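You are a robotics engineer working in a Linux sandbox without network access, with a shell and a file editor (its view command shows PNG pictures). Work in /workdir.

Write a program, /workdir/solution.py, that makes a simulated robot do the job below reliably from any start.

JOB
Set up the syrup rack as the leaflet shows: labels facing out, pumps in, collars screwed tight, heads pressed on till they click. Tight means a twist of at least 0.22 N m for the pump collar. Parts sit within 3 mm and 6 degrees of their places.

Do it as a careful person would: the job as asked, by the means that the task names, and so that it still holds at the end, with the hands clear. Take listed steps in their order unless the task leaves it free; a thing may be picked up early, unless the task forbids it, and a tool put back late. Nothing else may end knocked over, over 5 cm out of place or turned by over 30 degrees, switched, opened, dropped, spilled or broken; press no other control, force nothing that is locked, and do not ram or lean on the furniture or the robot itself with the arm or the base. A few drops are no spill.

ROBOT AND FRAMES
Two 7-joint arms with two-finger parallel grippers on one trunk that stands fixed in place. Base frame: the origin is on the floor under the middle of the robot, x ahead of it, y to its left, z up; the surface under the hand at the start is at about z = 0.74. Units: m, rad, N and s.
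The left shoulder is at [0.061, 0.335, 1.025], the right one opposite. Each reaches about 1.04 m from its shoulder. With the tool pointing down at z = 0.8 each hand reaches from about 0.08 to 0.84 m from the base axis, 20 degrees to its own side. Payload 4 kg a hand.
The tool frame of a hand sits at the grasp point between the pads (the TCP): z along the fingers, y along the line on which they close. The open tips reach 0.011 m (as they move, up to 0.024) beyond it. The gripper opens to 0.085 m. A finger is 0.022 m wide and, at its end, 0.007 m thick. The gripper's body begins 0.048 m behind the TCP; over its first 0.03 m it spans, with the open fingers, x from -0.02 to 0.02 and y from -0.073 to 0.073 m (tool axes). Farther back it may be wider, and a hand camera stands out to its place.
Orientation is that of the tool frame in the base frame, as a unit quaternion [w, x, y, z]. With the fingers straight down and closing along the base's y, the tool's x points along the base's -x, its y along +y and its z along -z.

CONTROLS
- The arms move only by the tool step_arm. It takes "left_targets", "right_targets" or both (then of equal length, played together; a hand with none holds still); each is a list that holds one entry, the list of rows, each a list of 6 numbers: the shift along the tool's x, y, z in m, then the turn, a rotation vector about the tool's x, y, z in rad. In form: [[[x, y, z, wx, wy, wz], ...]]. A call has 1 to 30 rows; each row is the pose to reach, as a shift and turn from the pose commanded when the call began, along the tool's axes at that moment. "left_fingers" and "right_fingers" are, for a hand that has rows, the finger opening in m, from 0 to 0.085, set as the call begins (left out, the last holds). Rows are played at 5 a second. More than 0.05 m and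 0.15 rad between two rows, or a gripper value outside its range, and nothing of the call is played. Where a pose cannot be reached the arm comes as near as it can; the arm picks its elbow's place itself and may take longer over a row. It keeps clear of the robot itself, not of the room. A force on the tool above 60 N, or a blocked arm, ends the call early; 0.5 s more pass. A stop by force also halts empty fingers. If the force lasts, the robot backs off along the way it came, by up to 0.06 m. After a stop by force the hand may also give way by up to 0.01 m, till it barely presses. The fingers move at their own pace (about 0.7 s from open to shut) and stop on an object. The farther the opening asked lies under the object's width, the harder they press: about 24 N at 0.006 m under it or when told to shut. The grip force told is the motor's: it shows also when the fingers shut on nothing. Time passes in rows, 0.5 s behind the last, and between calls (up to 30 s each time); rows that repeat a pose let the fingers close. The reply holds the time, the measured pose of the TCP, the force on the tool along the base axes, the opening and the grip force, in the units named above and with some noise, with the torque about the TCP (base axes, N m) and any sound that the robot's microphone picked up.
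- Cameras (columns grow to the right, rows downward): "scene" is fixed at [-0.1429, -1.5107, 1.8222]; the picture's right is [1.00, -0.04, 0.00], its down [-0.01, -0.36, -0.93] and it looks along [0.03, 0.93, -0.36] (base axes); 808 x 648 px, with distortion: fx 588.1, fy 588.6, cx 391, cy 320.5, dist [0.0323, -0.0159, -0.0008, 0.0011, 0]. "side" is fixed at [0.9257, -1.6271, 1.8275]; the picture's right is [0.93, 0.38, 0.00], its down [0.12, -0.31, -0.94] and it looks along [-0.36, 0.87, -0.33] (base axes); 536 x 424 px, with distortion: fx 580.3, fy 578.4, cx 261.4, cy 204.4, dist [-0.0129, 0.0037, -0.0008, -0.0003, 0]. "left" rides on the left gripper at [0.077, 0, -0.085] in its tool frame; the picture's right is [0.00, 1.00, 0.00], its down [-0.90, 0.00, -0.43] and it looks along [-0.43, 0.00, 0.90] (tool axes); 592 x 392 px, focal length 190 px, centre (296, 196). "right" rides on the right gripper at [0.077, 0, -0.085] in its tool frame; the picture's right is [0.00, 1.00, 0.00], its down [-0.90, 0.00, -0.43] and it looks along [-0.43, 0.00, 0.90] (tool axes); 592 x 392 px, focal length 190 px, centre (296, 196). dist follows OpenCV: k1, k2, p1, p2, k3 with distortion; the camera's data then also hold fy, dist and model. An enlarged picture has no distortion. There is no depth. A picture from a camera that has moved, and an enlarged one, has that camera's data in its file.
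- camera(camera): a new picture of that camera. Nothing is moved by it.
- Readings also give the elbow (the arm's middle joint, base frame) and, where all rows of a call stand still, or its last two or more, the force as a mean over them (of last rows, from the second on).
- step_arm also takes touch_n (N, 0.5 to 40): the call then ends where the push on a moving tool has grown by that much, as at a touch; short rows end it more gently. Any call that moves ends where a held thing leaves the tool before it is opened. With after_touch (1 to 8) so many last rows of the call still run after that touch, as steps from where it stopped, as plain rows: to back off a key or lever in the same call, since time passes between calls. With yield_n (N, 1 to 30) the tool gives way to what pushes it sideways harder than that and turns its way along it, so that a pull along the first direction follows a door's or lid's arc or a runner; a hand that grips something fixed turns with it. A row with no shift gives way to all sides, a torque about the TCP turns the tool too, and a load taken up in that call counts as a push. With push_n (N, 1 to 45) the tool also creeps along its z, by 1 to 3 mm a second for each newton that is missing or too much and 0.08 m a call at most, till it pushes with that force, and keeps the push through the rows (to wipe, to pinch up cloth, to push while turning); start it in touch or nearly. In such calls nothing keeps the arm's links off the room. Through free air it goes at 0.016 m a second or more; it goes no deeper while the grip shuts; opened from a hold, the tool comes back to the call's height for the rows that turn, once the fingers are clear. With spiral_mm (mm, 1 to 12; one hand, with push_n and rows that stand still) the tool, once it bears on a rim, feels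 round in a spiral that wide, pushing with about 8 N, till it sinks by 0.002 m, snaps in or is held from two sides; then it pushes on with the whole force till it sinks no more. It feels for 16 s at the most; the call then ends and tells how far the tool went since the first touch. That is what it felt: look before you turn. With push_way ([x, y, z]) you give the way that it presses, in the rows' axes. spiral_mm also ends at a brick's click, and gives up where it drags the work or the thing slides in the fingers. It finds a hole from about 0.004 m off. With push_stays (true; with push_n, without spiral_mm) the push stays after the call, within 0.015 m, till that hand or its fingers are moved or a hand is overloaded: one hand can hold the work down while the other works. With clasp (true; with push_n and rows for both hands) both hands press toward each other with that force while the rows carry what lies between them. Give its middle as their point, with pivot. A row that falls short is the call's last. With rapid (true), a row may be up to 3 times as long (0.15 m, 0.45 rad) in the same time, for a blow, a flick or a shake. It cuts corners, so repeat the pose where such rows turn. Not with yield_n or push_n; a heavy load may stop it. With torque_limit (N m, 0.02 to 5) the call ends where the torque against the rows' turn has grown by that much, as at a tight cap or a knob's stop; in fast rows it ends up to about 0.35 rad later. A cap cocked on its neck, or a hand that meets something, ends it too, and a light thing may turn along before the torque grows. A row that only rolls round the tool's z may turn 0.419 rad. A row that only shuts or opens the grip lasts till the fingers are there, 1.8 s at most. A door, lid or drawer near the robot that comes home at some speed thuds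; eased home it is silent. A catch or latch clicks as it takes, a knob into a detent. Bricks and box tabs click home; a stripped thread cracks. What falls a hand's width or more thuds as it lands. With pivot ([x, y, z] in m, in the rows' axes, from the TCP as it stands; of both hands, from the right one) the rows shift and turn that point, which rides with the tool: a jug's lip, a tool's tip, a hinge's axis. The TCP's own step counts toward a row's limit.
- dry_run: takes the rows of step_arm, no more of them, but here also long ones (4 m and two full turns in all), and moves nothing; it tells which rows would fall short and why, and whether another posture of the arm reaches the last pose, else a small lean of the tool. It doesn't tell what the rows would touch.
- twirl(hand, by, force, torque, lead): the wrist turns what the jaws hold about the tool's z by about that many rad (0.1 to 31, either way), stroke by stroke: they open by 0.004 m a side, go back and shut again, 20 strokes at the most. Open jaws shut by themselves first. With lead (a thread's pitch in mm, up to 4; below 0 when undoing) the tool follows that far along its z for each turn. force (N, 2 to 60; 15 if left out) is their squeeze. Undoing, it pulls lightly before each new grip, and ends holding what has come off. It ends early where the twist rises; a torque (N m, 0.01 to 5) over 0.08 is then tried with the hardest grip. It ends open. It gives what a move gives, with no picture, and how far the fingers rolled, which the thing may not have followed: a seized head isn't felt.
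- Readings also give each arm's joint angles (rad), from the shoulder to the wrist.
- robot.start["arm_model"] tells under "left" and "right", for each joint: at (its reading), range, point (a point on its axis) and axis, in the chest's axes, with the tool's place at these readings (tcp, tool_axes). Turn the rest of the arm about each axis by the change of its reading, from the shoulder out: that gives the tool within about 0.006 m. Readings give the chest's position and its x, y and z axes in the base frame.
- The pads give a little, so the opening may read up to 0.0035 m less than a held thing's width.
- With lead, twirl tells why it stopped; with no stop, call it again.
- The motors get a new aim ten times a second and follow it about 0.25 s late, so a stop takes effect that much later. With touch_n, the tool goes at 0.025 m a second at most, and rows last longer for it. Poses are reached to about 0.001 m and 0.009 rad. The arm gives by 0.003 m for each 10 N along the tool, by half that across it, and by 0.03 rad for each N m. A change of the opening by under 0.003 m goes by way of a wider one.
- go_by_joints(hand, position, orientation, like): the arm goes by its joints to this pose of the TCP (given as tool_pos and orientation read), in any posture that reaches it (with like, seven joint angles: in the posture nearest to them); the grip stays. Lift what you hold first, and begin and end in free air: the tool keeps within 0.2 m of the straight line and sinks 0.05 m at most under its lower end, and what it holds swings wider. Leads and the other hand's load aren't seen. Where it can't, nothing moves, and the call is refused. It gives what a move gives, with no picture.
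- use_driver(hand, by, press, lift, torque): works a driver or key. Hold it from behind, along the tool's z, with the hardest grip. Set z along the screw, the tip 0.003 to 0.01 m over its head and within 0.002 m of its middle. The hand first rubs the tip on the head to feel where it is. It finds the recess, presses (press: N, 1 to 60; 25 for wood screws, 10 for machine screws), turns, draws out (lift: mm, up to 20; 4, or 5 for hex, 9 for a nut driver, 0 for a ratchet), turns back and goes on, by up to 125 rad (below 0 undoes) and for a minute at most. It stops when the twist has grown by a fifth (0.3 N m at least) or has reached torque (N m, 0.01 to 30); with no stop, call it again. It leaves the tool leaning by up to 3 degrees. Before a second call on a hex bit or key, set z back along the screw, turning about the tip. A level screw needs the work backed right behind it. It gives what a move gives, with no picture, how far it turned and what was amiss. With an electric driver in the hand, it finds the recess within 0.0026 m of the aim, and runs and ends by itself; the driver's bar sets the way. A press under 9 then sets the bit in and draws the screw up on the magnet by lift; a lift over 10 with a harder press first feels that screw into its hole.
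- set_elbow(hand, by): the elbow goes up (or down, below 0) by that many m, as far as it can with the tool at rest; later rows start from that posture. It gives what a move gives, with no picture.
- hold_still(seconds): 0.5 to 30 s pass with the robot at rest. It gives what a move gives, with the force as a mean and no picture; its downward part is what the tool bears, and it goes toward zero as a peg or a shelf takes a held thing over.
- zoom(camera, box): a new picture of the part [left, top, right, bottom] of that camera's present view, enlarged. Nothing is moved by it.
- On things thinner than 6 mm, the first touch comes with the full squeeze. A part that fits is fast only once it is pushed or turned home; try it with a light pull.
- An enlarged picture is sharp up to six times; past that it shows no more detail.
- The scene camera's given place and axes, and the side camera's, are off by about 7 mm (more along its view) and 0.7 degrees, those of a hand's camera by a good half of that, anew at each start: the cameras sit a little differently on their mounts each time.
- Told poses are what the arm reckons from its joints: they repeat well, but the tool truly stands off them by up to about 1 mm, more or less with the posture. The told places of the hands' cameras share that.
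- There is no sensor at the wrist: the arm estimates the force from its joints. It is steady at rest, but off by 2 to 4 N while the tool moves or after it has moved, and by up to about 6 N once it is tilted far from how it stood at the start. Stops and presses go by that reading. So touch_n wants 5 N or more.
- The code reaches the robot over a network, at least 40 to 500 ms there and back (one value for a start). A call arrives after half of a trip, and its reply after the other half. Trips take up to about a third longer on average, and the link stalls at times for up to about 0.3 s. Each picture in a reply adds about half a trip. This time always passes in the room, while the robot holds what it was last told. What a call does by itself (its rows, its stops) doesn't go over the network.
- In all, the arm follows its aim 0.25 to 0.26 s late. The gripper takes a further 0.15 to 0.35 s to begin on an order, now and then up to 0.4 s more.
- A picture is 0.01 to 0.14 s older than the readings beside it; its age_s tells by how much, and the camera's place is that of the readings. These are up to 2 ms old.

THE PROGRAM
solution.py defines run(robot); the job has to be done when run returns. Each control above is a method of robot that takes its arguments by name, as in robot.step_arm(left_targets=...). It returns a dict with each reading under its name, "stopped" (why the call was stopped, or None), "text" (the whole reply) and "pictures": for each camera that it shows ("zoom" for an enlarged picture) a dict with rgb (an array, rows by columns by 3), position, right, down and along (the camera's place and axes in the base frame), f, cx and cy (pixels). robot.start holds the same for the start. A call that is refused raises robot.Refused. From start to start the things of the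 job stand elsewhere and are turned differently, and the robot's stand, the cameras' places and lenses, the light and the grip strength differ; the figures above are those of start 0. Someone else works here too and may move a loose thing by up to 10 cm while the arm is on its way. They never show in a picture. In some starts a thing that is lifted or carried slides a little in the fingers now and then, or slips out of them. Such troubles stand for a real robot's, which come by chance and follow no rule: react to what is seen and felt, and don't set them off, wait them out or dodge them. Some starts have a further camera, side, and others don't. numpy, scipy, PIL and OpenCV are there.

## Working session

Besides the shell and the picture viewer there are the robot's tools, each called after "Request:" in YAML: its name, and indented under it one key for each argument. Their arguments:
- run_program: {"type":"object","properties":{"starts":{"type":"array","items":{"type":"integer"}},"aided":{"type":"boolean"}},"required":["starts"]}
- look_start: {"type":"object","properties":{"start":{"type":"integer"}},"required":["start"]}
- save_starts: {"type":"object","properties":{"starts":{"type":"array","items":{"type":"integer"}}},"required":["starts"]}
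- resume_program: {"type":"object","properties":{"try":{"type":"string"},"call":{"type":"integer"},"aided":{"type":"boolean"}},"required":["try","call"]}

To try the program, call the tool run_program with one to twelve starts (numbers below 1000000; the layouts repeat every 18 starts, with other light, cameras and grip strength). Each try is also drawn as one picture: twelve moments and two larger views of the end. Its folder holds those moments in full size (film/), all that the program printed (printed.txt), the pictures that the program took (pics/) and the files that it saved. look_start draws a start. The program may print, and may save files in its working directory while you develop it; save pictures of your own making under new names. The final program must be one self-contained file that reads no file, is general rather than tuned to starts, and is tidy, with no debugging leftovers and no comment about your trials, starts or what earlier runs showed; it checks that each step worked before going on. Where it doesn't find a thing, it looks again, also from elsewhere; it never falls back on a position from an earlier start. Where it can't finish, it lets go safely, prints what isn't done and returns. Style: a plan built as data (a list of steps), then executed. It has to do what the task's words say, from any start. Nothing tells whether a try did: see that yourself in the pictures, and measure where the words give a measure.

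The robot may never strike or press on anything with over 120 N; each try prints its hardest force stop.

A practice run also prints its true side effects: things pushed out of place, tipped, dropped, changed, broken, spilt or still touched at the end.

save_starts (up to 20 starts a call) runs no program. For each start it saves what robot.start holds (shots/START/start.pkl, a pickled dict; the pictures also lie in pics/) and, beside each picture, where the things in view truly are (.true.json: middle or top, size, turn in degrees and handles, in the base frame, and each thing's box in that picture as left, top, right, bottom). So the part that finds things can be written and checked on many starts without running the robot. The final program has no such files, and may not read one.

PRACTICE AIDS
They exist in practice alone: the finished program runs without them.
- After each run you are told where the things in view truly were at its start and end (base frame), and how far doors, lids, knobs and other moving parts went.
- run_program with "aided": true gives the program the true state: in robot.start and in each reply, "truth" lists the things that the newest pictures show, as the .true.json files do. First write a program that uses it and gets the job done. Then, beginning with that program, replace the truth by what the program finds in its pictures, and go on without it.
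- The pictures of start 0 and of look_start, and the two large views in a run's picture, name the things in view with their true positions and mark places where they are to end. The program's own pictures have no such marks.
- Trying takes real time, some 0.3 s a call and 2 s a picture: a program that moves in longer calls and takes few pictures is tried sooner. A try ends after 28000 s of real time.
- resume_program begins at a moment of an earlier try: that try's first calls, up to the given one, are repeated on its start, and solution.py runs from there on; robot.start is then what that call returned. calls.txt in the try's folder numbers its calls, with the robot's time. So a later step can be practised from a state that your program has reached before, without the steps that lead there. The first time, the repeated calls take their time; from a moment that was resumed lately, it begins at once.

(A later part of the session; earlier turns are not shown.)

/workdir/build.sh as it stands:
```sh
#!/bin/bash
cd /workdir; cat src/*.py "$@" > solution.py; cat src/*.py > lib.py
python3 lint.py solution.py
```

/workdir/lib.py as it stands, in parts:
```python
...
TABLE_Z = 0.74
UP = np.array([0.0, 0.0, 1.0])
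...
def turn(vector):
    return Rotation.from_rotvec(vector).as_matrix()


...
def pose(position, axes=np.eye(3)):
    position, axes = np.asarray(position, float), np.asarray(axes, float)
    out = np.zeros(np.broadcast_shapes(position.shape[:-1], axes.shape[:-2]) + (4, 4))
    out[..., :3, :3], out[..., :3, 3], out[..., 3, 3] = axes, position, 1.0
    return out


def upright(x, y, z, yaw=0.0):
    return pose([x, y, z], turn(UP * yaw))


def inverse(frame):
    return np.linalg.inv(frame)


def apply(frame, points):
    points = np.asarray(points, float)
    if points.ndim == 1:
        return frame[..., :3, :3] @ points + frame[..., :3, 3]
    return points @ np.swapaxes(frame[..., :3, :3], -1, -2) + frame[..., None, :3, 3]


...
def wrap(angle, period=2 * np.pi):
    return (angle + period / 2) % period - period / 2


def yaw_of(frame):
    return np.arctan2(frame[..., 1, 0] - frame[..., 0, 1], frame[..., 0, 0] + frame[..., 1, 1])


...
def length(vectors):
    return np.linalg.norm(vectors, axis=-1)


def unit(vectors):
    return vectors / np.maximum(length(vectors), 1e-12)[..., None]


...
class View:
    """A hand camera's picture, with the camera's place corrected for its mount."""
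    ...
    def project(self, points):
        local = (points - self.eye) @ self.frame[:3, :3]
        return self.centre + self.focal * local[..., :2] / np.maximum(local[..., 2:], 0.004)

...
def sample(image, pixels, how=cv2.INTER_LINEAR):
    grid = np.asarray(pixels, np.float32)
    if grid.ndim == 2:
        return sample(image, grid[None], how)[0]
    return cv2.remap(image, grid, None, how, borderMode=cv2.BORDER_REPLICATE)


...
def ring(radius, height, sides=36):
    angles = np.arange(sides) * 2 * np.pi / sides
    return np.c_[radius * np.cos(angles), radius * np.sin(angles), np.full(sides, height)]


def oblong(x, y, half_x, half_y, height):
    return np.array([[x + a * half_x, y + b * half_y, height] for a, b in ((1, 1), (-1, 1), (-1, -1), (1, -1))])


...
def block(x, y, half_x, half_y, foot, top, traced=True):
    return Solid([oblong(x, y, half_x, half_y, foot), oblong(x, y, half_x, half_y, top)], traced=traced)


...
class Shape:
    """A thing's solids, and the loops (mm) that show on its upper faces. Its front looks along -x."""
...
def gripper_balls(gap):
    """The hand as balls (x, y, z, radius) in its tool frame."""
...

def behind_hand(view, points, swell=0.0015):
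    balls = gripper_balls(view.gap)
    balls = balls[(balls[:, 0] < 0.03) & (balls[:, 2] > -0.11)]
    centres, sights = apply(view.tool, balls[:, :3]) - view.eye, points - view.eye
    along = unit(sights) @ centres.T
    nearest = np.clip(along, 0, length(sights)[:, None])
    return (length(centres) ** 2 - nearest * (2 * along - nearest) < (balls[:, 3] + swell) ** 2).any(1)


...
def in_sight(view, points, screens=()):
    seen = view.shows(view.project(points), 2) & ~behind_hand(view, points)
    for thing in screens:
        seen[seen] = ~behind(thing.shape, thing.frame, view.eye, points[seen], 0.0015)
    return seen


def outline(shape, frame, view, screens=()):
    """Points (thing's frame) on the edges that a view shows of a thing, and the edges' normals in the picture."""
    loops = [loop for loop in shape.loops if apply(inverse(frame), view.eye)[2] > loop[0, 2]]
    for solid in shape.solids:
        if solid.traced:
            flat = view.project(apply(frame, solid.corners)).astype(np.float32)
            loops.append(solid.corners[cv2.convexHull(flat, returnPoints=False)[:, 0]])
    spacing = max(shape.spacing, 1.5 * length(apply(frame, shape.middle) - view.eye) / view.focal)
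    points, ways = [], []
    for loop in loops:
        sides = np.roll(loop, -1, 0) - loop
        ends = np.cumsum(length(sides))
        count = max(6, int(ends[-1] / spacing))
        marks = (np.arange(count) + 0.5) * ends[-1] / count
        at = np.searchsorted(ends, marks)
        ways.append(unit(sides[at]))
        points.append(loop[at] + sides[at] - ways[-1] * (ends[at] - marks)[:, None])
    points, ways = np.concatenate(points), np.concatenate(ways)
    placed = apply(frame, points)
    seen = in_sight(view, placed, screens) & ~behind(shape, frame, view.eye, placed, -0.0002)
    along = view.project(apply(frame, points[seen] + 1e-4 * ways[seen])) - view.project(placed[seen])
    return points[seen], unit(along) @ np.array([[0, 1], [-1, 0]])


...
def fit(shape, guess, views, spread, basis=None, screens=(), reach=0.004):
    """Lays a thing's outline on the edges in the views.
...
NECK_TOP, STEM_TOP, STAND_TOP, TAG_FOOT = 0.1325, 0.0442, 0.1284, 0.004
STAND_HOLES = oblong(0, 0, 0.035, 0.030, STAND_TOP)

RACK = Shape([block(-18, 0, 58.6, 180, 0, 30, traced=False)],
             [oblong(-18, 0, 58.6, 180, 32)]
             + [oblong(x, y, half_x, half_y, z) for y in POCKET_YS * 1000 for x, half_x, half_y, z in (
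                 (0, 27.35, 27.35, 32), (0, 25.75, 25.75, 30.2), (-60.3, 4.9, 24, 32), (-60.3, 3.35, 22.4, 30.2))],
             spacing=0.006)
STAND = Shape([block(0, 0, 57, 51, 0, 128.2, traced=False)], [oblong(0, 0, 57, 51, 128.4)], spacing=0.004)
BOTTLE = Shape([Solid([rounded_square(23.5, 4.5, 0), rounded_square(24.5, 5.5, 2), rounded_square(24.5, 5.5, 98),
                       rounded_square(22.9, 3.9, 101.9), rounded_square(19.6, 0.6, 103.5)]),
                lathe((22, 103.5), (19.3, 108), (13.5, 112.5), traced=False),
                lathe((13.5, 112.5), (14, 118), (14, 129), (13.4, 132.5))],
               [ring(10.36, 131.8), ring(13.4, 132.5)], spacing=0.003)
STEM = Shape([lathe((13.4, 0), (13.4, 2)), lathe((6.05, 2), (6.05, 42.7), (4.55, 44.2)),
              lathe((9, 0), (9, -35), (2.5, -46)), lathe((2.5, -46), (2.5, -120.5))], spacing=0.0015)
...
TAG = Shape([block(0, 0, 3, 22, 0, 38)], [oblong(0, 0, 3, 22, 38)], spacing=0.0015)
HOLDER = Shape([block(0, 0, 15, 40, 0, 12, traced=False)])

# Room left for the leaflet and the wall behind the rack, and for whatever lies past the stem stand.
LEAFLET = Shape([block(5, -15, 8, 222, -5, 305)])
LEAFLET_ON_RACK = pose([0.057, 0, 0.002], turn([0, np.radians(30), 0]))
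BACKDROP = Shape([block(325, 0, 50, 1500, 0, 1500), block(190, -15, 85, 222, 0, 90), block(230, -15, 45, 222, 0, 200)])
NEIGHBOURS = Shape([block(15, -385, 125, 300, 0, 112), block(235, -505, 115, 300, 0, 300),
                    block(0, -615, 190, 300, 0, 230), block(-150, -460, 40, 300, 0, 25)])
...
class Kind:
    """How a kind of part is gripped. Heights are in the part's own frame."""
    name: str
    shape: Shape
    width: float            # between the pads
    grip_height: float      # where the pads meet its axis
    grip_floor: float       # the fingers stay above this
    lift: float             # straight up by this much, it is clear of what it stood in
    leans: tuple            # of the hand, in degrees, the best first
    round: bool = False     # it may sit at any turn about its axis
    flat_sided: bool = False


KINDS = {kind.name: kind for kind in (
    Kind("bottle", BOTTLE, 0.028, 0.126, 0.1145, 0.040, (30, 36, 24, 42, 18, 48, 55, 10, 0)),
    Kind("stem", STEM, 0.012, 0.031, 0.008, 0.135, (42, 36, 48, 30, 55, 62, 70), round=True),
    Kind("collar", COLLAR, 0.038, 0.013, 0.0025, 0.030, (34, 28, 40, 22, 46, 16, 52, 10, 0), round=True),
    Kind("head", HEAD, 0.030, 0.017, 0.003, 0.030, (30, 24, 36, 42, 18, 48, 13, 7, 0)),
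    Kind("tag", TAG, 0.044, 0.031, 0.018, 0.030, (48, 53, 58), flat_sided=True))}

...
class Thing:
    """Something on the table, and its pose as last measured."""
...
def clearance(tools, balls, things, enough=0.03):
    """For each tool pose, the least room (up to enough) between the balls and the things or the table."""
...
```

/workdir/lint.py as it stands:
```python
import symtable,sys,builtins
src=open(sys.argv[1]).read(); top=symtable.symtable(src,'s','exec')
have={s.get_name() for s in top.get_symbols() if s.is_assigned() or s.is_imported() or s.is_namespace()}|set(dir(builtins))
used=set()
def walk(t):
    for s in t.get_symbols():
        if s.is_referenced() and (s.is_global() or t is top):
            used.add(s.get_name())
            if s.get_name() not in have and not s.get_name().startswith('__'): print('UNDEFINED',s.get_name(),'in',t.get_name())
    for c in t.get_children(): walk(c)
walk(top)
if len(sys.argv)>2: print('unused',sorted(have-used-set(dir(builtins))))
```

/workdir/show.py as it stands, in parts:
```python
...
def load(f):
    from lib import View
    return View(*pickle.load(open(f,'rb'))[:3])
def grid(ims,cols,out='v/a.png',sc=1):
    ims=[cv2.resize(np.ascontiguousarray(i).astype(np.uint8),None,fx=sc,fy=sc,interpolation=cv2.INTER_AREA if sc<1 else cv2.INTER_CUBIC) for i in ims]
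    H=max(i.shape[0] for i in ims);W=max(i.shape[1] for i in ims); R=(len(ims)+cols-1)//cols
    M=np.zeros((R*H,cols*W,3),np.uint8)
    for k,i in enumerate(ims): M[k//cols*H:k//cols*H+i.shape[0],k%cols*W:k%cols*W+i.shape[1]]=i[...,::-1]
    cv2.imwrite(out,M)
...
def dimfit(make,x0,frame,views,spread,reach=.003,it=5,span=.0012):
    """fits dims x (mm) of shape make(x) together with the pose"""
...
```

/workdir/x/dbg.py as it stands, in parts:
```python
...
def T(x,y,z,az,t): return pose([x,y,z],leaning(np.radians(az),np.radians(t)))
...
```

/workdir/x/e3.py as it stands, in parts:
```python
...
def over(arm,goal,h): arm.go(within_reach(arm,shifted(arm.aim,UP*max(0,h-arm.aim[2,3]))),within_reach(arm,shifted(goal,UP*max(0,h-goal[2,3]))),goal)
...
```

View /workdir/v/a.png

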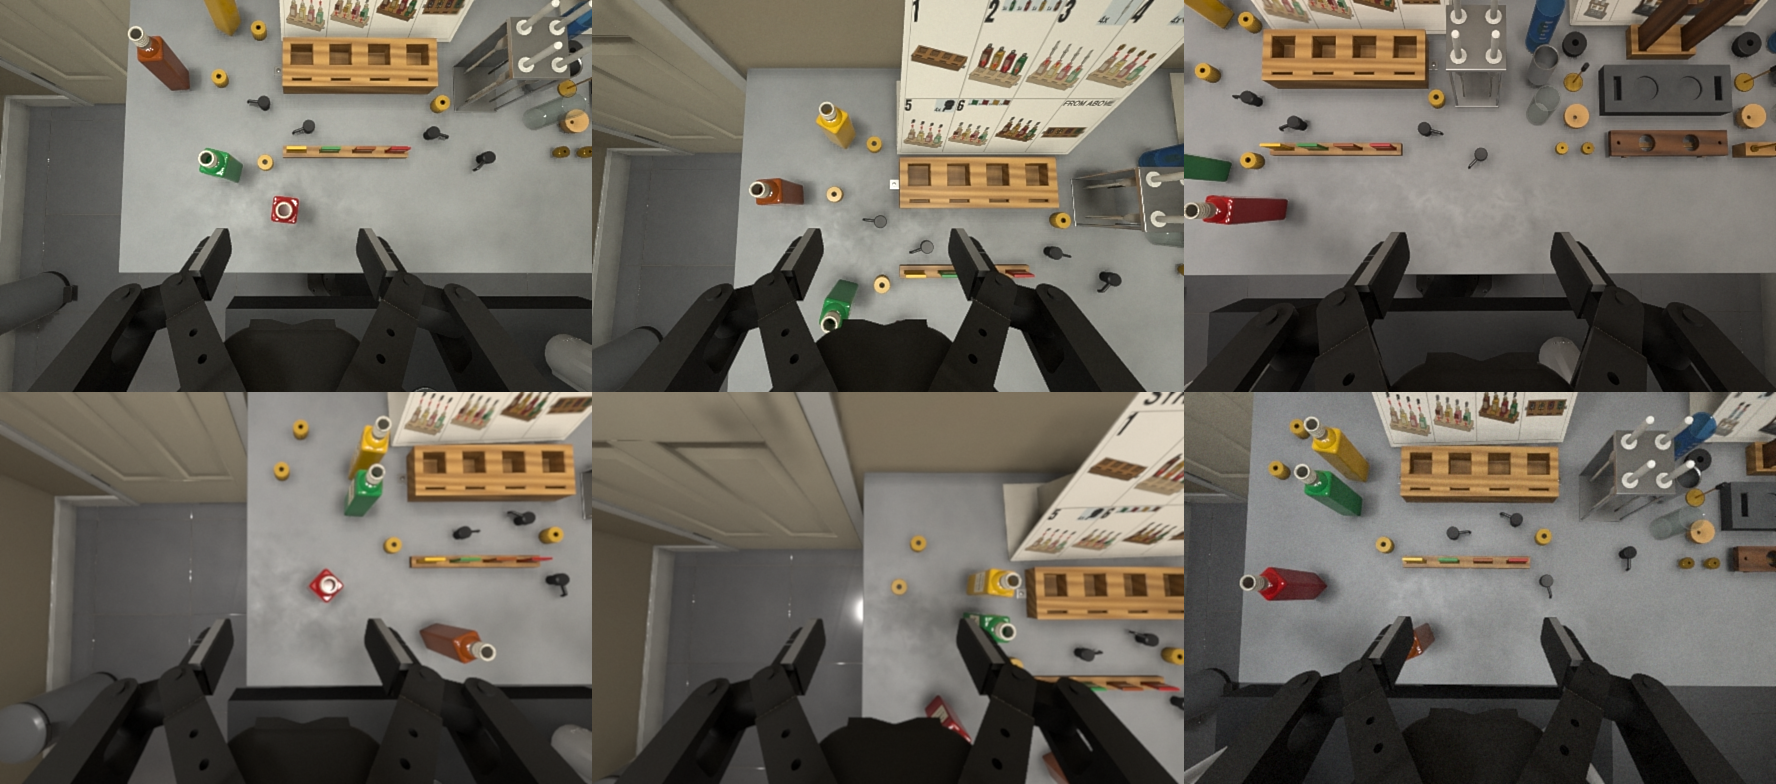

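```bash
cd /workdir && cat > off.py <<'EOF'
"""offline zoom from stored tiles"""
import pickle,numpy as np,cv2,re
import lib as l
class Stored:
    def __init__(s,d,n):
        s.p,s.mount,s.gap,s.truth=pickle.load(open(f'{d}/{n}.pkl','rb')); s.tiles=pickle.load(open(f'{d}/{n}_tiles.pkl','rb')); s.view=l.View(s.p,s.mount,s.gap)
    def zoom(s,box):
        k=592/(box[2]-box[0]); p=dict(s.p); p['f']=s.p['f']*k; p['cx']=(s.p['cx']-box[0])*k; p['cy']=(s.p['cy']-box[1])*k
        acc=np.zeros((392,592,4),np.float32)
        for t in s.tiles:
            r=p['f']/t['f']; M=np.array([[r,0,p['cx']-.5-r*(t['cx']-.5)],[0,r,p['cy']-.5-r*(t['cy']-.5)]])
            im=np.dstack([t['rgb'],np.ones(t['rgb'].shape[:2])]).astype(np.float32); acc+=cv2.warpAffine(im,M,(592,392),flags=cv2.INTER_CUBIC)
        p['rgb']=(acc[...,:3]/np.maximum(acc[...,3:],1e-3)).clip(0,255).astype(np.uint8); return p
    def look(s,X,span):
        v=s.view; z=np.clip(392/(2*span*v.focal/((X-v.eye)@v.frame[:3,2])),1,5); sz=v.size/z; a=np.clip(v.project(X)-sz/2,0,v.size-sz)
        return l.View(s.zoom(np.r_[a,a+sz]),s.mount,s.gap)
EOF
python3 - <<'EOF'
import off,show,lib as l,numpy as np
S=[off.Stored('runs/014_start0',n) for n in('al','ar','bl','br')]
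X=np.array([.535,.18,.76])
vs=[s.look(X+[0,dy,0],.06) for s in S[:2] for dy in(-.09,.09)]
mk=lambda x:l.Shape([l.block(0,0,x[0],x[1],0,x[2],traced=False)]+[l.block(0,y*x[3],3,22,4,42) for y in(-1.5,-.5,.5,1.5)],[l.oblong(0,0,x[0],x[1],x[2]+.1)],.003)
sh,f=show.dimfit(mk,[15,156,12,78],l.upright(.535,.18,.74),vs,np.array([.002,.002,0,0,0,.01]),span=.003)
show.grid([show.over(v,[(sh,f)]) for v in vs],2)
EOF
```

```text
dims [ 15.21 152.62   8.52  78.71] pos [0.5344 0.1791 0.74  ] yaw 0.08 match 0.69 0.85
```

View /workdir/v/a.png

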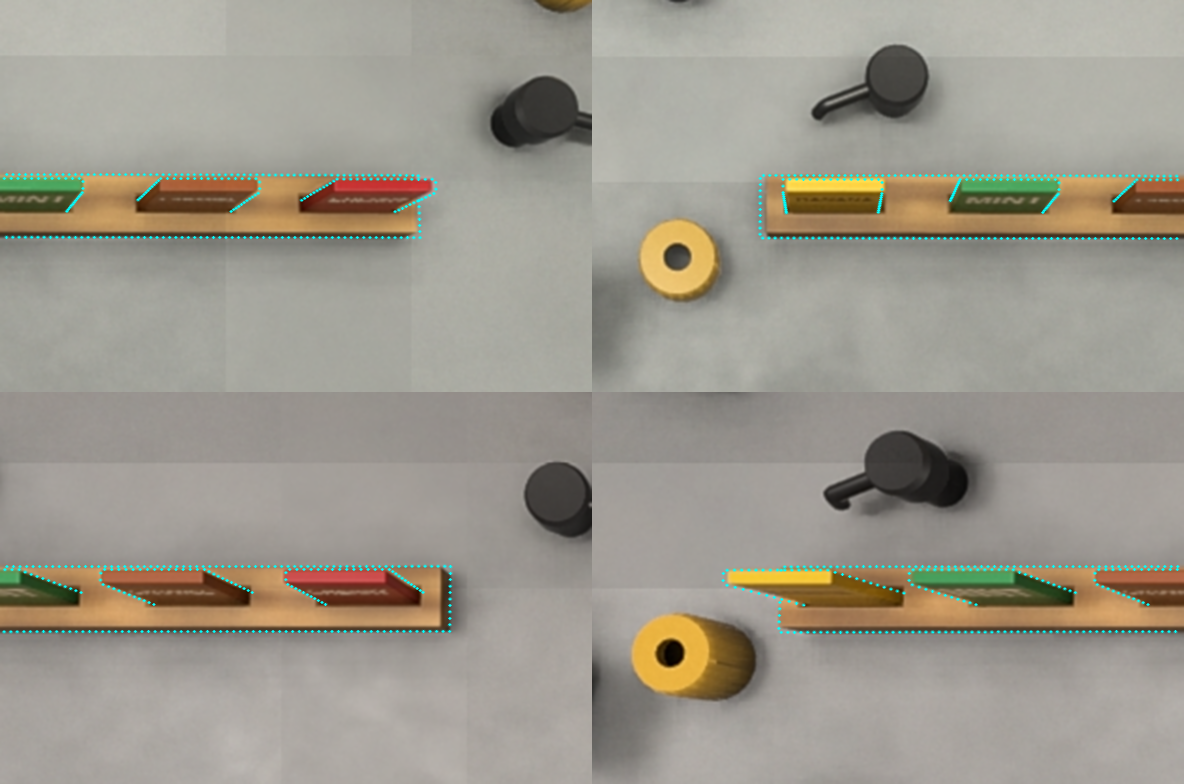

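```bash
cd /workdir && python3 - <<'EOF'
import re
s=open('src/35_parts.py').read()
s=s.replace('''STAND_HOLES = oblong(0, 0, 0.035, 0.030, STAND_TOP)
''','''STAND_HOLES = oblong(0, 0, 0.035, 0.030, STAND_TOP)
HOLDER_YS = 0.078 * np.array([1.5, 0.5, -0.5, -1.5])
''')
s=s.replace('''STAND = Shape([block(0, 0, 57, 51, 0, 128.2, traced=False)], [oblong(0, 0, 57, 51, 128.4)], spacing=0.004)
''','''STAND = Shape([block(0, 0, 57, 51, 0, 128.2, traced=False)],
              [oblong(0, 0, 57, 51, 128.4)]
              + [hole + loop for hole in STAND_HOLES * 1000 for loop in (ring(13.4, 1), ring(6, 43))], spacing=0.004)
HOLDER = Shape([block(0, 0, 14.5, 150, 0, 11.8, traced=False)],
               [oblong(0, 0, 14.5, 150, 12)] + [oblong(0, y, 3, 22, 42) for y in HOLDER_YS * 1000], spacing=0.004)
''')
s=s.replace('''HOLDER = Shape([block(0, 0, 15, 40, 0, 12, traced=False)])
''','')
open('src/35_parts.py','w').write(s)
EOF
cat > src/40_find.py <<'EOF'

# ---------------------------------------------------------------------------- finding things

CELL = 0.002
TABLE_GRID = np.stack(np.meshgrid(np.arange(0.16, 1.1, CELL), np.arange(-0.75, 0.8, CELL), [TABLE_Z],
                                  indexing="ij"), -1)[:, :, 0].astype(np.float32)
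HUES = {"caramel": 18, "banana": 45, "cherry": 355, "mint": 140}
BRASS_HUE = 41


def tone(rgb):
    """Hue in degrees, saturation and brightness of colours."""
    rgb = np.asarray(rgb, np.float32)
    return np.moveaxis(cv2.cvtColor(rgb.reshape(-1, 1, 3), cv2.COLOR_RGB2HSV).reshape(rgb.shape), -1, 0)


def silhouette(view, things, swell=0):
    mask = np.zeros(view.rgb.shape[:2], np.uint8)
    for thing in things:
        for solid in thing.shape.solids:
            corners = view.project(apply(thing.frame, solid.corners)).clip(-9000, 9000)
            cv2.fillConvexPoly(mask, cv2.convexHull(corners.round().astype(np.int32)), 1)
    return cv2.dilate(mask, None, iterations=swell) > 0


def hand_silhouette(view):
    mask, balls = np.zeros(view.rgb.shape[:2], np.uint8), balls_in_view(view.gap)
    directions = unit(np.concatenate([ring(1, height, 8) for height in (-2.4, -0.4, 0.4, 2.4)]))
    for ball in balls:
        corners = view.project(apply(view.tool, ball[:3] + directions * (ball[3] + 0.0035)))
        cv2.fillConvexPoly(mask, cv2.convexHull(corners.round().astype(np.int32)), 1)
    return mask > 0


def likely_places(view, shape, count, yaws=(0.0,), screens=()):
    """Upright poses at which a shape's level loops lie best on the picture's edges, the best first."""
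    picture = np.log(view.rgb + 25)
    usable = np.pad(~(hand_silhouette(view) | silhouette(view, screens))[1:-1, 1:-1], 1).astype(np.float32)
    scores, total = np.zeros((len(yaws),) + TABLE_GRID.shape[:2], np.float32), 0
    half = int(shape.radius / CELL) + 2
    for height in {round(loop[0, 2], 2) for loop in shape.loops}:
        loops = [loop for loop in shape.loops if round(loop[0, 2], 2) == height]
        pixels = view.project(TABLE_GRID + np.float32(UP * loops[0][0, 2]))
        gx, gy = np.gradient(sample(picture, pixels, cv2.INTER_CUBIC), axis=(0, 1))
        weight = sample(usable, pixels) / ((gx * gx + gy * gy).sum(-1) + 0.006)
        edges = [weight * (gx * gx - gy * gy).sum(-1), weight * (2 * gx * gy).sum(-1)]
        points, ways = trace(loops, CELL / 2)
        total += len(points)
        for score, yaw in zip(scores, yaws):
            cells = tuple((half + points @ turn(UP * yaw).T / CELL).round().astype(int).T[:2])
            angle = 2 * (np.arctan2(ways[:, 0], -ways[:, 1]) + yaw)
            for edge, part in zip(edges, (np.cos(angle), np.sin(angle))):
                kernel = np.zeros((2 * half + 1,) * 2, np.float32)
                np.add.at(kernel, cells, part)
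                score += cv2.filter2D(edge, -1, kernel, borderType=cv2.BORDER_CONSTANT)
    best = scores.max(0) / total
    tops = np.argwhere((best == cv2.dilate(best, np.ones((15, 15)))) & (best > 0.15))
    tops = tops[np.argsort(-best[tuple(tops.T)])[:count]]
    return [(upright(*TABLE_GRID[i, j], yaws[scores[:, i, j].argmax()]), best[i, j]) for i, j in tops]


def colours_of(view, shape, frame, screens=()):
    """Hue, saturation and brightness of the pixels that show a thing."""
    mask = silhouette(view, [Thing(shape, frame)]) & ~hand_silhouette(view) & ~silhouette(view, screens)
    return tone(view.rgb[mask] if mask.any() else np.zeros((1, 3)))
EOF
python3 - <<'EOF'
s=open('/workdir/src/30_shapes.py').read()
s=s.replace('''def behind_hand(view, points, swell=0.0015):
    balls = gripper_balls(view.gap)
    balls = balls[(balls[:, 0] < 0.03) & (balls[:, 2] > -0.11)]
''','''def balls_in_view(gap):
    balls = gripper_balls(gap)
    return balls[(balls[:, 0] < 0.03) & (balls[:, 2] > -0.11)]


def behind_hand(view, points, swell=0.0015):
    balls = balls_in_view(view.gap)
''')
old=s[s.index("    points, ways = [], []\n    for loop in loops:"):s.index("    placed = apply(frame, points)\n")]
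s=s.replace(old,"    points, ways = trace(loops, spacing)\n")
s=s.replace('def outline(shape','def trace(loops, spacing):\n    """Evenly spaced points along closed loops, and the loops\' directions there."""\n'+old.replace("    points, ways = np.concatenate(points), np.concatenate(ways)","    return np.concatenate(points), np.concatenate(ways)")+'\n\ndef outline(shape')
open('/workdir/src/30_shapes.py','w').write(s)
EOF
./build.sh; cat > t1.py <<'EOF'
import off,show,time,numpy as np
from lib import *
np.set_printoptions(precision=3,suppress=True,linewidth=200)
RK={0:(.758,.15),3:(.758,.05),7:(.758,0),8:(.708,-.15),9:(.758,0),19:(.758,.05)}
for s,r in RK.items():
    for n in('al','ar','bl','br'):
        S=off.Stored(f'runs/014_start{s}',n); o=[]
        for sh,d in((RACK,(0,0)),(STAND,(-.063,-.295)),(HOLDER,(-.223,.03))):
            t=time.time(); P=likely_places(S.view,sh,3,np.radians(np.arange(-9,10,3))); t=time.time()-t
            for f,sc in P:
                g,m=fit(sh,f,[S.look(apply(f,sh.loops[0].mean(0)),sh.radius*.8)],np.array([.002,.002,0,0,0,.02]),reach=.006)
                e=length(g[:2,3]-np.add(r,d))*1e3
                o.append(('*%.0f:'%e if e<6 else '')+'%.2f/%.2f'%(sc,m))
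            o.append('|')
        print(s,n,*o,round(t,1))
EOF
python3 t1.py
```

```text
0 al *2:0.78/0.87 0.55/0.59 0.53/0.65 | *0:0.52/0.63 0.25/0.23 0.22/0.27 | 0.71/0.58 *1:0.69/0.83 0.61/0.55 | 0.7
0 ar *2:0.81/0.94 0.58/0.72 0.57/0.68 | *0:0.52/0.68 0.24/0.32 0.23/0.22 | 0.74/0.58 0.71/0.59 0.71/0.55 | 0.7
0 bl *2:0.81/0.84 0.56/0.59 0.53/0.57 | *1:0.32/0.59 0.26/0.36 0.21/0.22 | 0.60/0.56 0.59/0.55 0.57/0.57 | 0.6
0 br *0:0.83/0.83 0.58/0.67 0.57/0.61 | *1:0.60/0.75 0.26/0.23 0.24/0.23 | *2:0.64/0.69 0.59/0.46 0.59/0.47 | 0.7
3 al *4:0.74/0.83 0.51/0.65 0.49/0.61 | 0.24/0.30 0.22/0.33 0.21/0.23 | 0.73/0.49 *1:0.70/0.86 0.60/0.49 | 0.6
3 ar *0:0.75/0.84 0.58/0.66 0.50/0.61 | *1:0.52/0.67 0.25/0.38 0.25/0.28 | 0.72/0.55 *1:0.72/0.92 0.54/0.59 | 0.8
3 bl *3:0.81/0.76 0.56/0.60 0.54/0.56 | 0.21/0.28 0.21/0.25 0.20/0.21 | 0.60/0.71 0.60/0.73 0.50/0.67 | 0.6
3 br *1:0.78/0.84 0.57/0.61 0.52/0.61 | *1:0.63/0.89 0.26/0.31 0.25/0.39 | 0.61/0.64 0.48/0.67 *3:0.48/0.77 | 0.6
7 al *5:0.79/0.82 0.56/0.63 0.53/0.66 | 0.22/0.13 0.21/0.32 0.20/0.21 | 0.73/0.53 *3:0.65/0.84 0.58/0.58 | 0.6
7 ar *3:0.79/0.82 0.57/0.63 0.56/0.58 | *1:0.51/0.57 0.25/0.20 0.23/0.30 | 0.72/0.64 0.69/0.54 *1:0.61/0.82 | 0.6
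7 bl *3:0.76/0.76 0.53/0.57 0.51/0.57 | 0.20/0.30 0.20/0.30 0.19/0.16 | 0.53/0.57 0.52/0.59 0.48/0.65 | 0.6
7 br *1:0.75/0.79 0.53/0.55 0.50/0.58 | *1:0.48/0.79 0.24/0.37 0.22/0.30 | 0.45/0.56 0.44/0.51 0.44/0.52 | 0.7
8 al *2:0.78/0.77 0.56/0.60 0.55/0.67 | 0.25/0.25 0.22/0.24 0.20/0.17 | 0.80/0.57 0.80/0.56 *2:0.62/0.92 | 0.6
8 ar *3:0.79/0.77 0.56/0.54 0.56/0.55 | *3:0.60/0.71 0.24/0.29 0.24/0.28 | 0.79/0.61 0.79/0.58 0.78/0.59 | 0.6
8 bl *1:0.68/0.70 0.54/0.54 0.47/0.63 | 0.23/0.22 0.21/0.30 0.20/0.25 | 0.48/0.61 0.45/0.45 0.42/0.54 | 0.6
8 br *4:0.72/0.83 0.50/0.59 0.48/0.57 | *3:0.35/0.73 0.22/0.35 0.22/0.28 | 0.44/0.50 0.44/0.48 *3:0.42/0.76 | 0.6
9 al *3:0.81/0.90 0.59/0.73 0.55/0.70 | 0.22/0.31 0.22/0.26 0.21/0.31 | 0.72/0.59 *0:0.69/0.84 0.53/0.43 | 0.6
9 ar *2:0.83/0.90 0.62/0.67 0.57/0.66 | *2:0.52/0.71 0.26/0.35 0.24/0.36 | 0.75/0.61 *1:0.74/0.94 0.71/0.63 | 0.6
9 bl *2:0.80/0.74 0.55/0.60 0.54/0.61 | 0.21/0.30 0.19/0.25 0.19/0.32 | 0.51/0.66 0.50/0.66 0.44/0.39 | 0.6
9 br *2:0.83/0.86 0.57/0.56 0.56/0.63 | *2:0.66/0.90 0.26/0.43 0.23/0.36 | 0.52/0.81 0.52/0.85 0.49/0.77 | 0.6
19 al *1:0.82/0.92 0.58/0.67 0.55/0.67 | 0.24/0.26 0.23/0.30 0.22/0.25 | *1:0.74/0.93 0.73/0.60 0.56/0.59 | 0.6
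19 ar *2:0.75/0.82 0.51/0.58 0.51/0.61 | *0:0.50/0.54 0.28/0.26 0.23/0.34 | 0.72/0.65 0.68/0.63 0.68/0.65 | 0.6
19 bl *1:0.83/0.79 0.58/0.58 0.55/0.58 | 0.22/0.20 0.21/0.26 0.21/0.39 | 0.58/0.70 0.57/0.68 0.53/0.66 | 0.6
19 br *1:0.75/0.80 0.52/0.58 0.49/0.59 | *1:0.62/0.74 0.24/0.31 0.22/0.32 | 0.51/0.58 0.50/0.51 0.49/0.55 | 0.6
```

```bash
cd /workdir && python3 - <<'EOF'
s=open('src/40_find.py').read()
s=s.replace('''        total += len(points)
''','''        rarity = np.mean((ways @ ways.T) ** 2, 1) ** -0.5
        total += rarity.sum()
''').replace("np.add.at(kernel, cells, part)","np.add.at(kernel, cells, part * rarity)")
s+='''

def measure_standing(view, kind, position, screens=()):
    """The best fit of an upright part near that position, at any turn."""
    spread = np.array([0.002, 0.002, 0, 0, 0, 0 if kind.round else 0.12])
    yaws = [0.0] if kind.round else np.arange(0, kind.period - 0.01, np.radians(15))
    frame, _ = max((fit(kind.shape, upright(*position, yaw), [view], spread, screens=screens, reach=0.006)
                    for yaw in yaws), key=lambda found: found[1])
    return fit(kind.shape, frame, [view], spread * 0.5, screens=screens)
'''
open('src/40_find.py','w').write(s)
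s=open('src/35_parts.py').read()
s=s.replace("    flat_sided: bool = False\n","    flat_sided: bool = False\n    period: float = 2 * np.pi\n").replace("48, 55, 10, 0))","48, 55, 10, 0), period=np.pi / 2)").replace("flat_sided=True","flat_sided=True, period=np.pi")
open('src/35_parts.py','w').write(s)
EOF
./build.sh; cat > t1.py <<'EOF'
import off,show,time,sys,pickle,numpy as np
from lib import *
RK={0:(.758,.15),3:(.758,.05),7:(.758,0),8:(.708,-.15),9:(.758,0),19:(.758,.05)}
out=[]
for s in map(int,sys.argv[1:]):
    r=upright(*RK[s],.74); st=r@upright(-.063,-.295,0)
    fixed=[Thing(RACK,r),Thing(STAND,st),Thing(HOLDER,r@upright(-.223,.03,0)),Thing(LEAFLET,r@LEAFLET_ON_RACK)]+[Thing(STEM,st@pose(h)) for h in STAND_HOLES]+[Thing(TAG,r@upright(-.223,.03+y,.004)) for y in HOLDER_YS]
    keep=[Thing(NEIGHBOURS,st),Thing(BACKDROP,r)]
    for n in('al','ar','bl','br'):
        S=off.Stored(f'runs/014_start{s}',n)
        for k in('bottle','collar','head'):
            K=KINDS[k]; rank=0
            for f,sc in likely_places(S.view,K.shape,40,screens=fixed):
                if clearance(f,np.array([[0,0,.01,.001]]),fixed+keep)<.008 or sc<.22: continue
                rank+=1
                v=S.look(apply(f,K.shape.middle),K.shape.radius+.015); g,m=measure_standing(v,K,f[:3,3],fixed)
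                out.append(dict(s=s,n=n,k=k,rank=rank,sc=sc,m=m,f=g,c0=colours_of(S.view,K.shape,f,fixed),c=colours_of(v,K.shape,g,fixed)[:,::7],im=show.over(v,[(K.shape,g)])[::2,100:492:2]))
pickle.dump(out,open(f'v/cand{sys.argv[1]}.pkl','wb'))
EOF
time (OMP_NUM_THREADS=1 python3 t1.py 0 3 7 & OMP_NUM_THREADS=1 python3 t1.py 8 9 19; wait)
python3 - <<'EOF'
import pickle,numpy as np,show,cv2
C=pickle.load(open('v/cand0.pkl','rb'))+pickle.load(open('v/cand8.pkl','rb'))
ims=[]
for k in('bottle','collar','head'):
    c=sorted([x for x in C if x['k']==k],key=lambda x:-x['m']); print(k,len(c),np.histogram([x['m'] for x in c],np.arange(.3,1.01,.05))[0])
    c=[x for x in c if .55<x['m']<.9]
    for i in np.linspace(0,len(c)-1,24).astype(int):
        x=c[i]; im=np.ascontiguousarray(x['im']); cv2.putText(im,'%.2f %.2f r%d'%(x['m'],x['sc'],x['rank']),(2,20),0,.7,(255,255,0),2); ims.append(im)
show.grid(ims,12,sc=.7)
EOF
```

```text
bottle 534 [44 11  8  6  1  0  2  2  3  6 11 14 15  4]
collar 500 [80 60 35  9 11 14 10 16 12  8  8  9 19 13]
head 666 [106  88  58  26  14  22  23  13  13  15   8   7  13   1]
real	3m38.944s
user	7m5.329s
sys	0m7.958s
```

View /workdir/v/a.png

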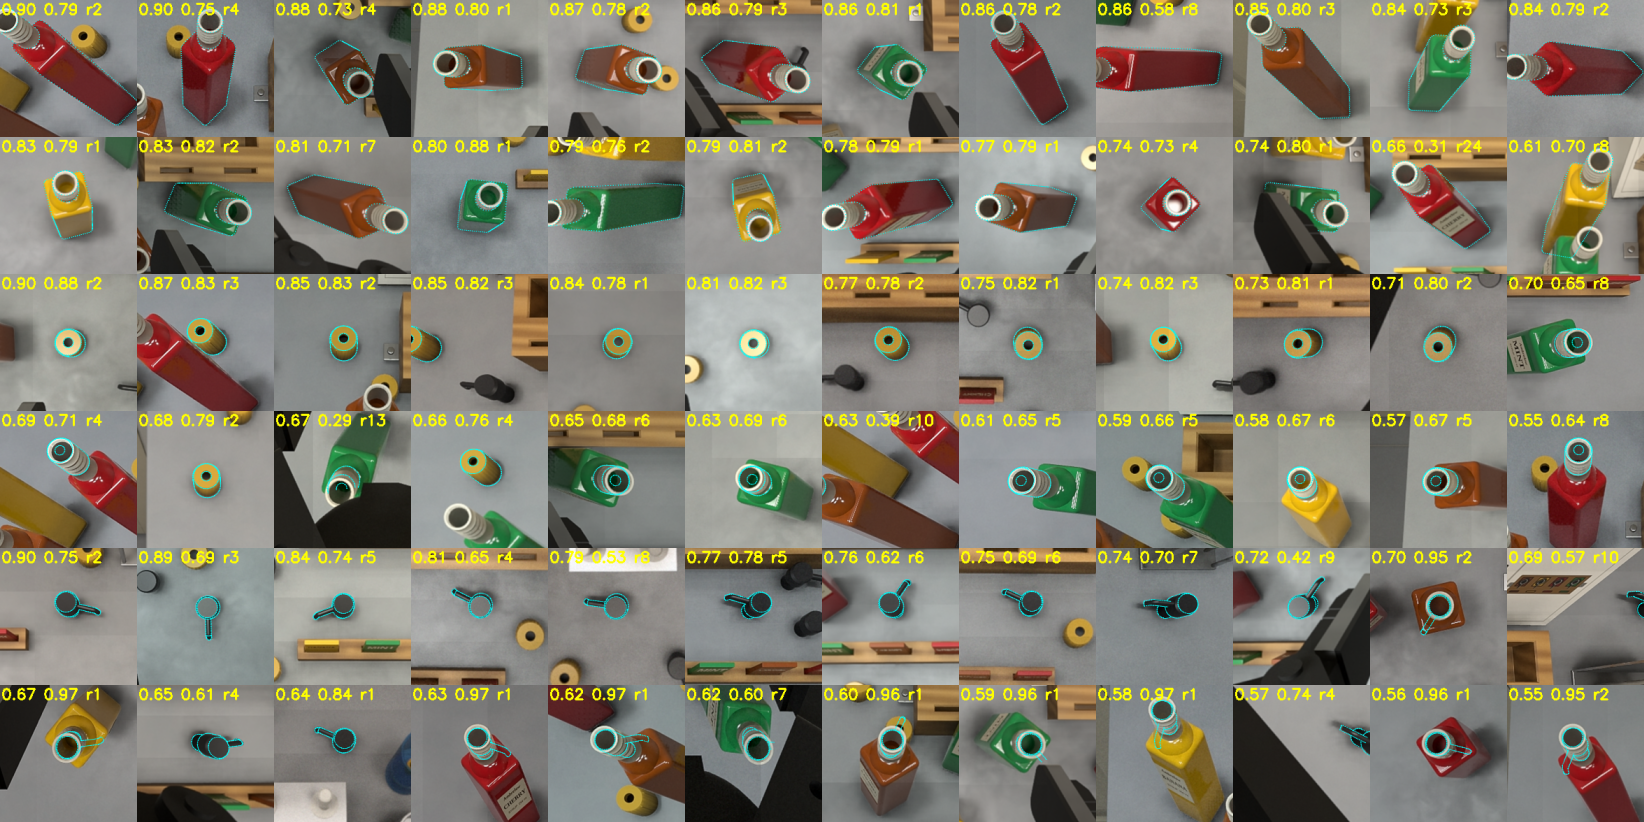

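```bash
cd /workdir && cat > t1.py <<'EOF'
import off,show,pickle,json,glob,numpy as np,cv2
from lib import *
C=pickle.load(open('v/cand0.pkl','rb'))+pickle.load(open('v/cand8.pkl','rb'))
rows=[];hs={}
for x in C:
    if x['k']=='bottle' and x['m']>.7:
        S=off.Stored(f"runs/014_start{x['s']}",x['n']); t=[t for t in S.truth if 'bottle' in t['name'] and length(t['centre'][:2]-x['f'][:2,3])<.02]
        if not t: continue
        t=t[0]; f=x['f']; v=S.look(apply(f,BOTTLE.middle),.09); dy=np.degrees(wrap(yaw_of(f)-np.radians(t['yaw']+90),np.pi/2))
        f=upright(*f[:3,3],np.radians(t['yaw']+90+dy))
        h,s,b=x['c']; hs.setdefault(t['name'],[]).append((np.median(wrap(h[s>.4],360)),np.mean(s>.4),dy))
        for k in range(4):
            g=f@upright(0,0,0,k*np.pi/2); e=apply(inverse(g),v.eye)-[-.0245,0,.05]; ang=np.degrees(np.arcsin(-unit(e)[0]))
            if ang<3: continue
            P=apply(g,np.stack(np.meshgrid([-.0245],np.linspace(.026,-.026,53),np.linspace(.104,0,105),indexing='ij'),-1)[0].transpose(1,0,2).reshape(-1,3))
            if in_sight(v,P[::11]).mean()<.9: continue
            im=sample(v.rgb,v.project(P).reshape(105,53,2)); h,s,b=tone(im[35:75,12:41]); rows.append((k==0,ang,np.median(s),np.median(b),im,t['name'][:3]))
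for n,a in hs.items(): print(n,np.min(a,0).round(2),np.max(a,0).round(2))
for k in('collar','head'):
    a=[(np.median(wrap(x['c'][0],360)),np.median(x['c'][1]),*np.percentile(x['c'][2],[15,50])) for x in C if x['k']==k and x['m']>.71]; print(k,np.percentile(a,[0,5,50,95,100],axis=0).round(2).T.tolist())
ims=[]
for lab in(True,False):
    R=sorted([r for r in rows if r[0]==lab],key=lambda r:-r[2] if lab else r[2])[:20]
    for r in R:
        im=cv2.resize(r[4].astype(np.uint8),None,fx=1.5,fy=1.5); cv2.putText(im,'%d %.2f'%(r[1],r[2]),(1,12),0,.45,(0,255,255),1);cv2.putText(im,'%d'%r[3],(1,152),0,.45,(0,255,255),1); ims.append(im)
    ims+=[np.zeros_like(ims[0])]*(20-len(R))
show.grid(ims,20)
EOF
python3 t1.py
```

```text
cherry bottle [-2.12  0.51 -1.67] [0.87 0.76 1.79]
mint bottle [133.05   0.33  -3.23] [141.69   0.76   1.12]
caramel bottle [17.64  0.32 -2.88] [22.98  0.82  0.57]
banana bottle [40.85  0.61 -2.05] [44.91  0.83  1.42]
collar [[16.8, 38.09, 40.85, 45.55, 47.07], [0.25, 0.4, 0.68, 0.72, 0.74], [47.7, 59.81, 83.39, 115.85, 135.97], [98.16, 119.82, 175.59, 232.91, 253.52]]
head [[-150.31, -141.81, 31.42, 156.54, 163.98], [0.02, 0.03, 0.05, 0.09, 0.46], [17.95, 21.3, 35.02, 54.04, 64.71], [33.06, 36.86, 57.85, 120.11, 136.86]]
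```

View /workdir/v/a.png

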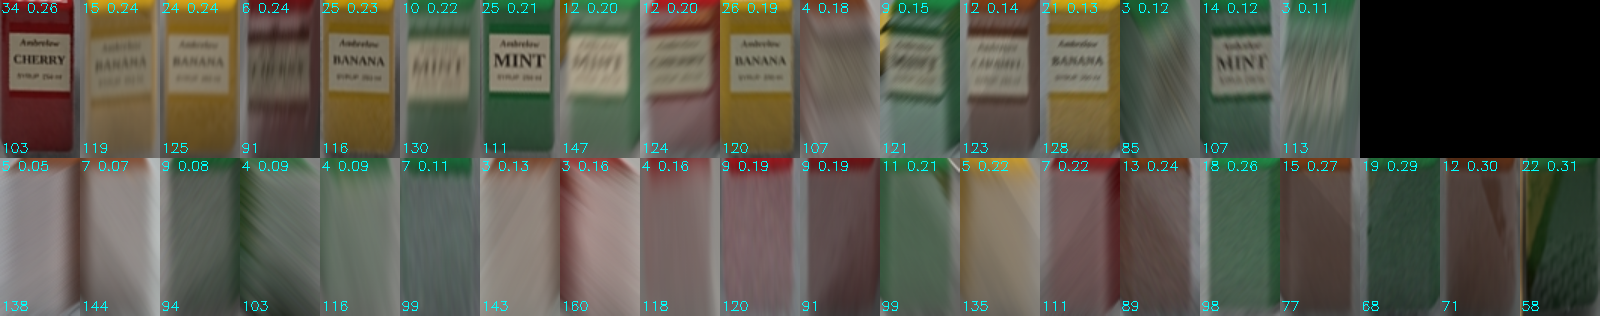

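```bash
cd /workdir && python3 - <<'EOF'
s=open('src/40_find.py').read()
s=s.replace("def likely_places(view, shape, count, yaws=(0.0,), screens=()):","def likely_places(view, shape, least, screens, yaws=(0.0,)):")
s=s.replace("(best > 0.15))","(best > least))").replace("[:count]]","[:12]]").replace("[(upright(*TABLE_GRID[i, j], yaws[scores[:, i, j].argmax()]), best[i, j]) for i, j in tops]","[upright(*TABLE_GRID[i, j, :2], TABLE_Z, yaws[scores[:, i, j].argmax()]) for i, j in tops]")
s+='''

def flavour_of(hue, saturation):
    """The flavour whose colour most of the pixels have, or None."""
    shares = {name: np.mean((abs(wrap(hue - wanted, 360)) < width) & (saturation > 0.33))
              for name, (wanted, width) in HUES.items()}
    best = max(shares, key=shares.get)
    return best if shares[best] > 0.22 else None


def recognise(view, kind, frame, screens):
    """The part at that pose, if the colours there fit its kind."""
    hue, saturation, brightness = colours_of(view, kind.shape, frame, screens)
    flavour = flavour_of(hue, saturation)
    fits = {"flavour": flavour is not None,
            "brass": flavour == "banana",
            "black": np.median(saturation) < 0.3 and np.percentile(brightness, 15) < 85,
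            "white": np.median(saturation) < 0.3 and np.percentile(brightness, 80) > 110}[kind.colour]
    return Thing(kind.shape, frame, kind, flavour if kind.colour == "flavour" else None) if fits else None


def label_slant(frame, eye):
    """How steeply an eye looks onto a bottle's front."""
    return np.arcsin(-unit(apply(inverse(frame), eye) - LABEL.mean((0, 1)))[..., 0])


def shows_label(view, frame, screens):
    """Whether the front of a bottle at that pose bears the label; None where the view cannot tell."""
    points = apply(frame, LABEL.reshape(-1, 3))
    if label_slant(frame, view.eye) < np.radians(12) or not in_sight(view, points[::7], screens).all():
        return None
    _, saturation, brightness = tone(sample(view.rgb, view.project(points).reshape(*LABEL.shape[:2], 2)))
    logs = np.log(brightness + 10)
    lettering = np.std(cv2.GaussianBlur(logs, (0, 0), 1) - cv2.GaussianBlur(logs, (0, 0), 5))
    if np.median(saturation) > 0.42 or lettering < 0.018:
        return False
    return True if np.median(saturation) < 0.34 and lettering > 0.035 else None
'''
s=s.replace('''HUES = {"caramel": 18, "banana": 45, "cherry": 355, "mint": 140}
BRASS_HUE = 41
''','''HUES = {"caramel": (20, 10), "banana": (45, 13), "cherry": (355, 14), "mint": (138, 30)}
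LABEL = np.stack(np.meshgrid([-0.0245], np.linspace(-0.016, 0.016, 33), np.linspace(0.048, 0.077, 30)), -1)[:, 0]
''')
open('src/40_find.py','w').write(s)
EOF
./build.sh; sed 's/^    if np.median(saturation) > 0.42/    return np.median(saturation),lettering,np.degrees(label_slant(frame, view.eye))\n&/' lib.py > libx.py; cat > t1.py <<'EOF'
import off,show,pickle,json,glob,numpy as np,cv2
from libx import *
C=pickle.load(open('v/cand0.pkl','rb'))+pickle.load(open('v/cand8.pkl','rb'))
rows=[]
for x in C:
    if x['k']=='bottle' and x['m']>.7:
        S=off.Stored(f"runs/014_start{x['s']}",x['n']); t=[t for t in S.truth if 'bottle' in t['name'] and length(t['centre'][:2]-x['f'][:2,3])<.02]
        if not t: continue
        t=t[0]; f=x['f']; v=S.look(apply(f,BOTTLE.middle),.09); dy=np.degrees(wrap(yaw_of(f)-np.radians(t['yaw']+90),np.pi/2))
        f=upright(*f[:3,3],np.radians(t['yaw']+90+dy))
        for k in range(4):
            r=shows_label(v,f@upright(0,0,0,k*np.pi/2),[])
            if r: rows.append((k==0,*r))
R=np.array(rows); np.set_printoptions(precision=3,suppress=True,linewidth=200)
print(R[R[:,0]==1][:,1:].T); N=R[R[:,0]==0]; print(len(N)); print(N[np.argsort(-N[:,2])][:14,1:].T)
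EOF
python3 t1.py
```

```text
[[ 0.138  0.163  0.231  0.194  0.203  0.222  0.108  0.111  0.215  0.181  0.184]
 [ 0.056  0.094  0.05   0.052  0.04   0.058  0.086  0.099  0.13   0.16   0.11 ]
 [13.299 27.647 15.509 13.19  13.236 24.876 21.52  14.915 35.331 26.385 25.737]]
48
[[ 0.552  0.817  0.328  0.582  0.284  0.846  0.888  0.292  0.225  0.333  0.534  0.33   0.47   0.717]
 [ 0.073  0.058  0.052  0.048  0.024  0.022  0.019  0.016  0.015  0.014  0.014  0.013  0.012  0.011]
 [15.447 22.756 23.    19.206 13.057 26.545 21.852 20.233 13.333 25.347 36.155 23.936 34.525 30.846]]
```

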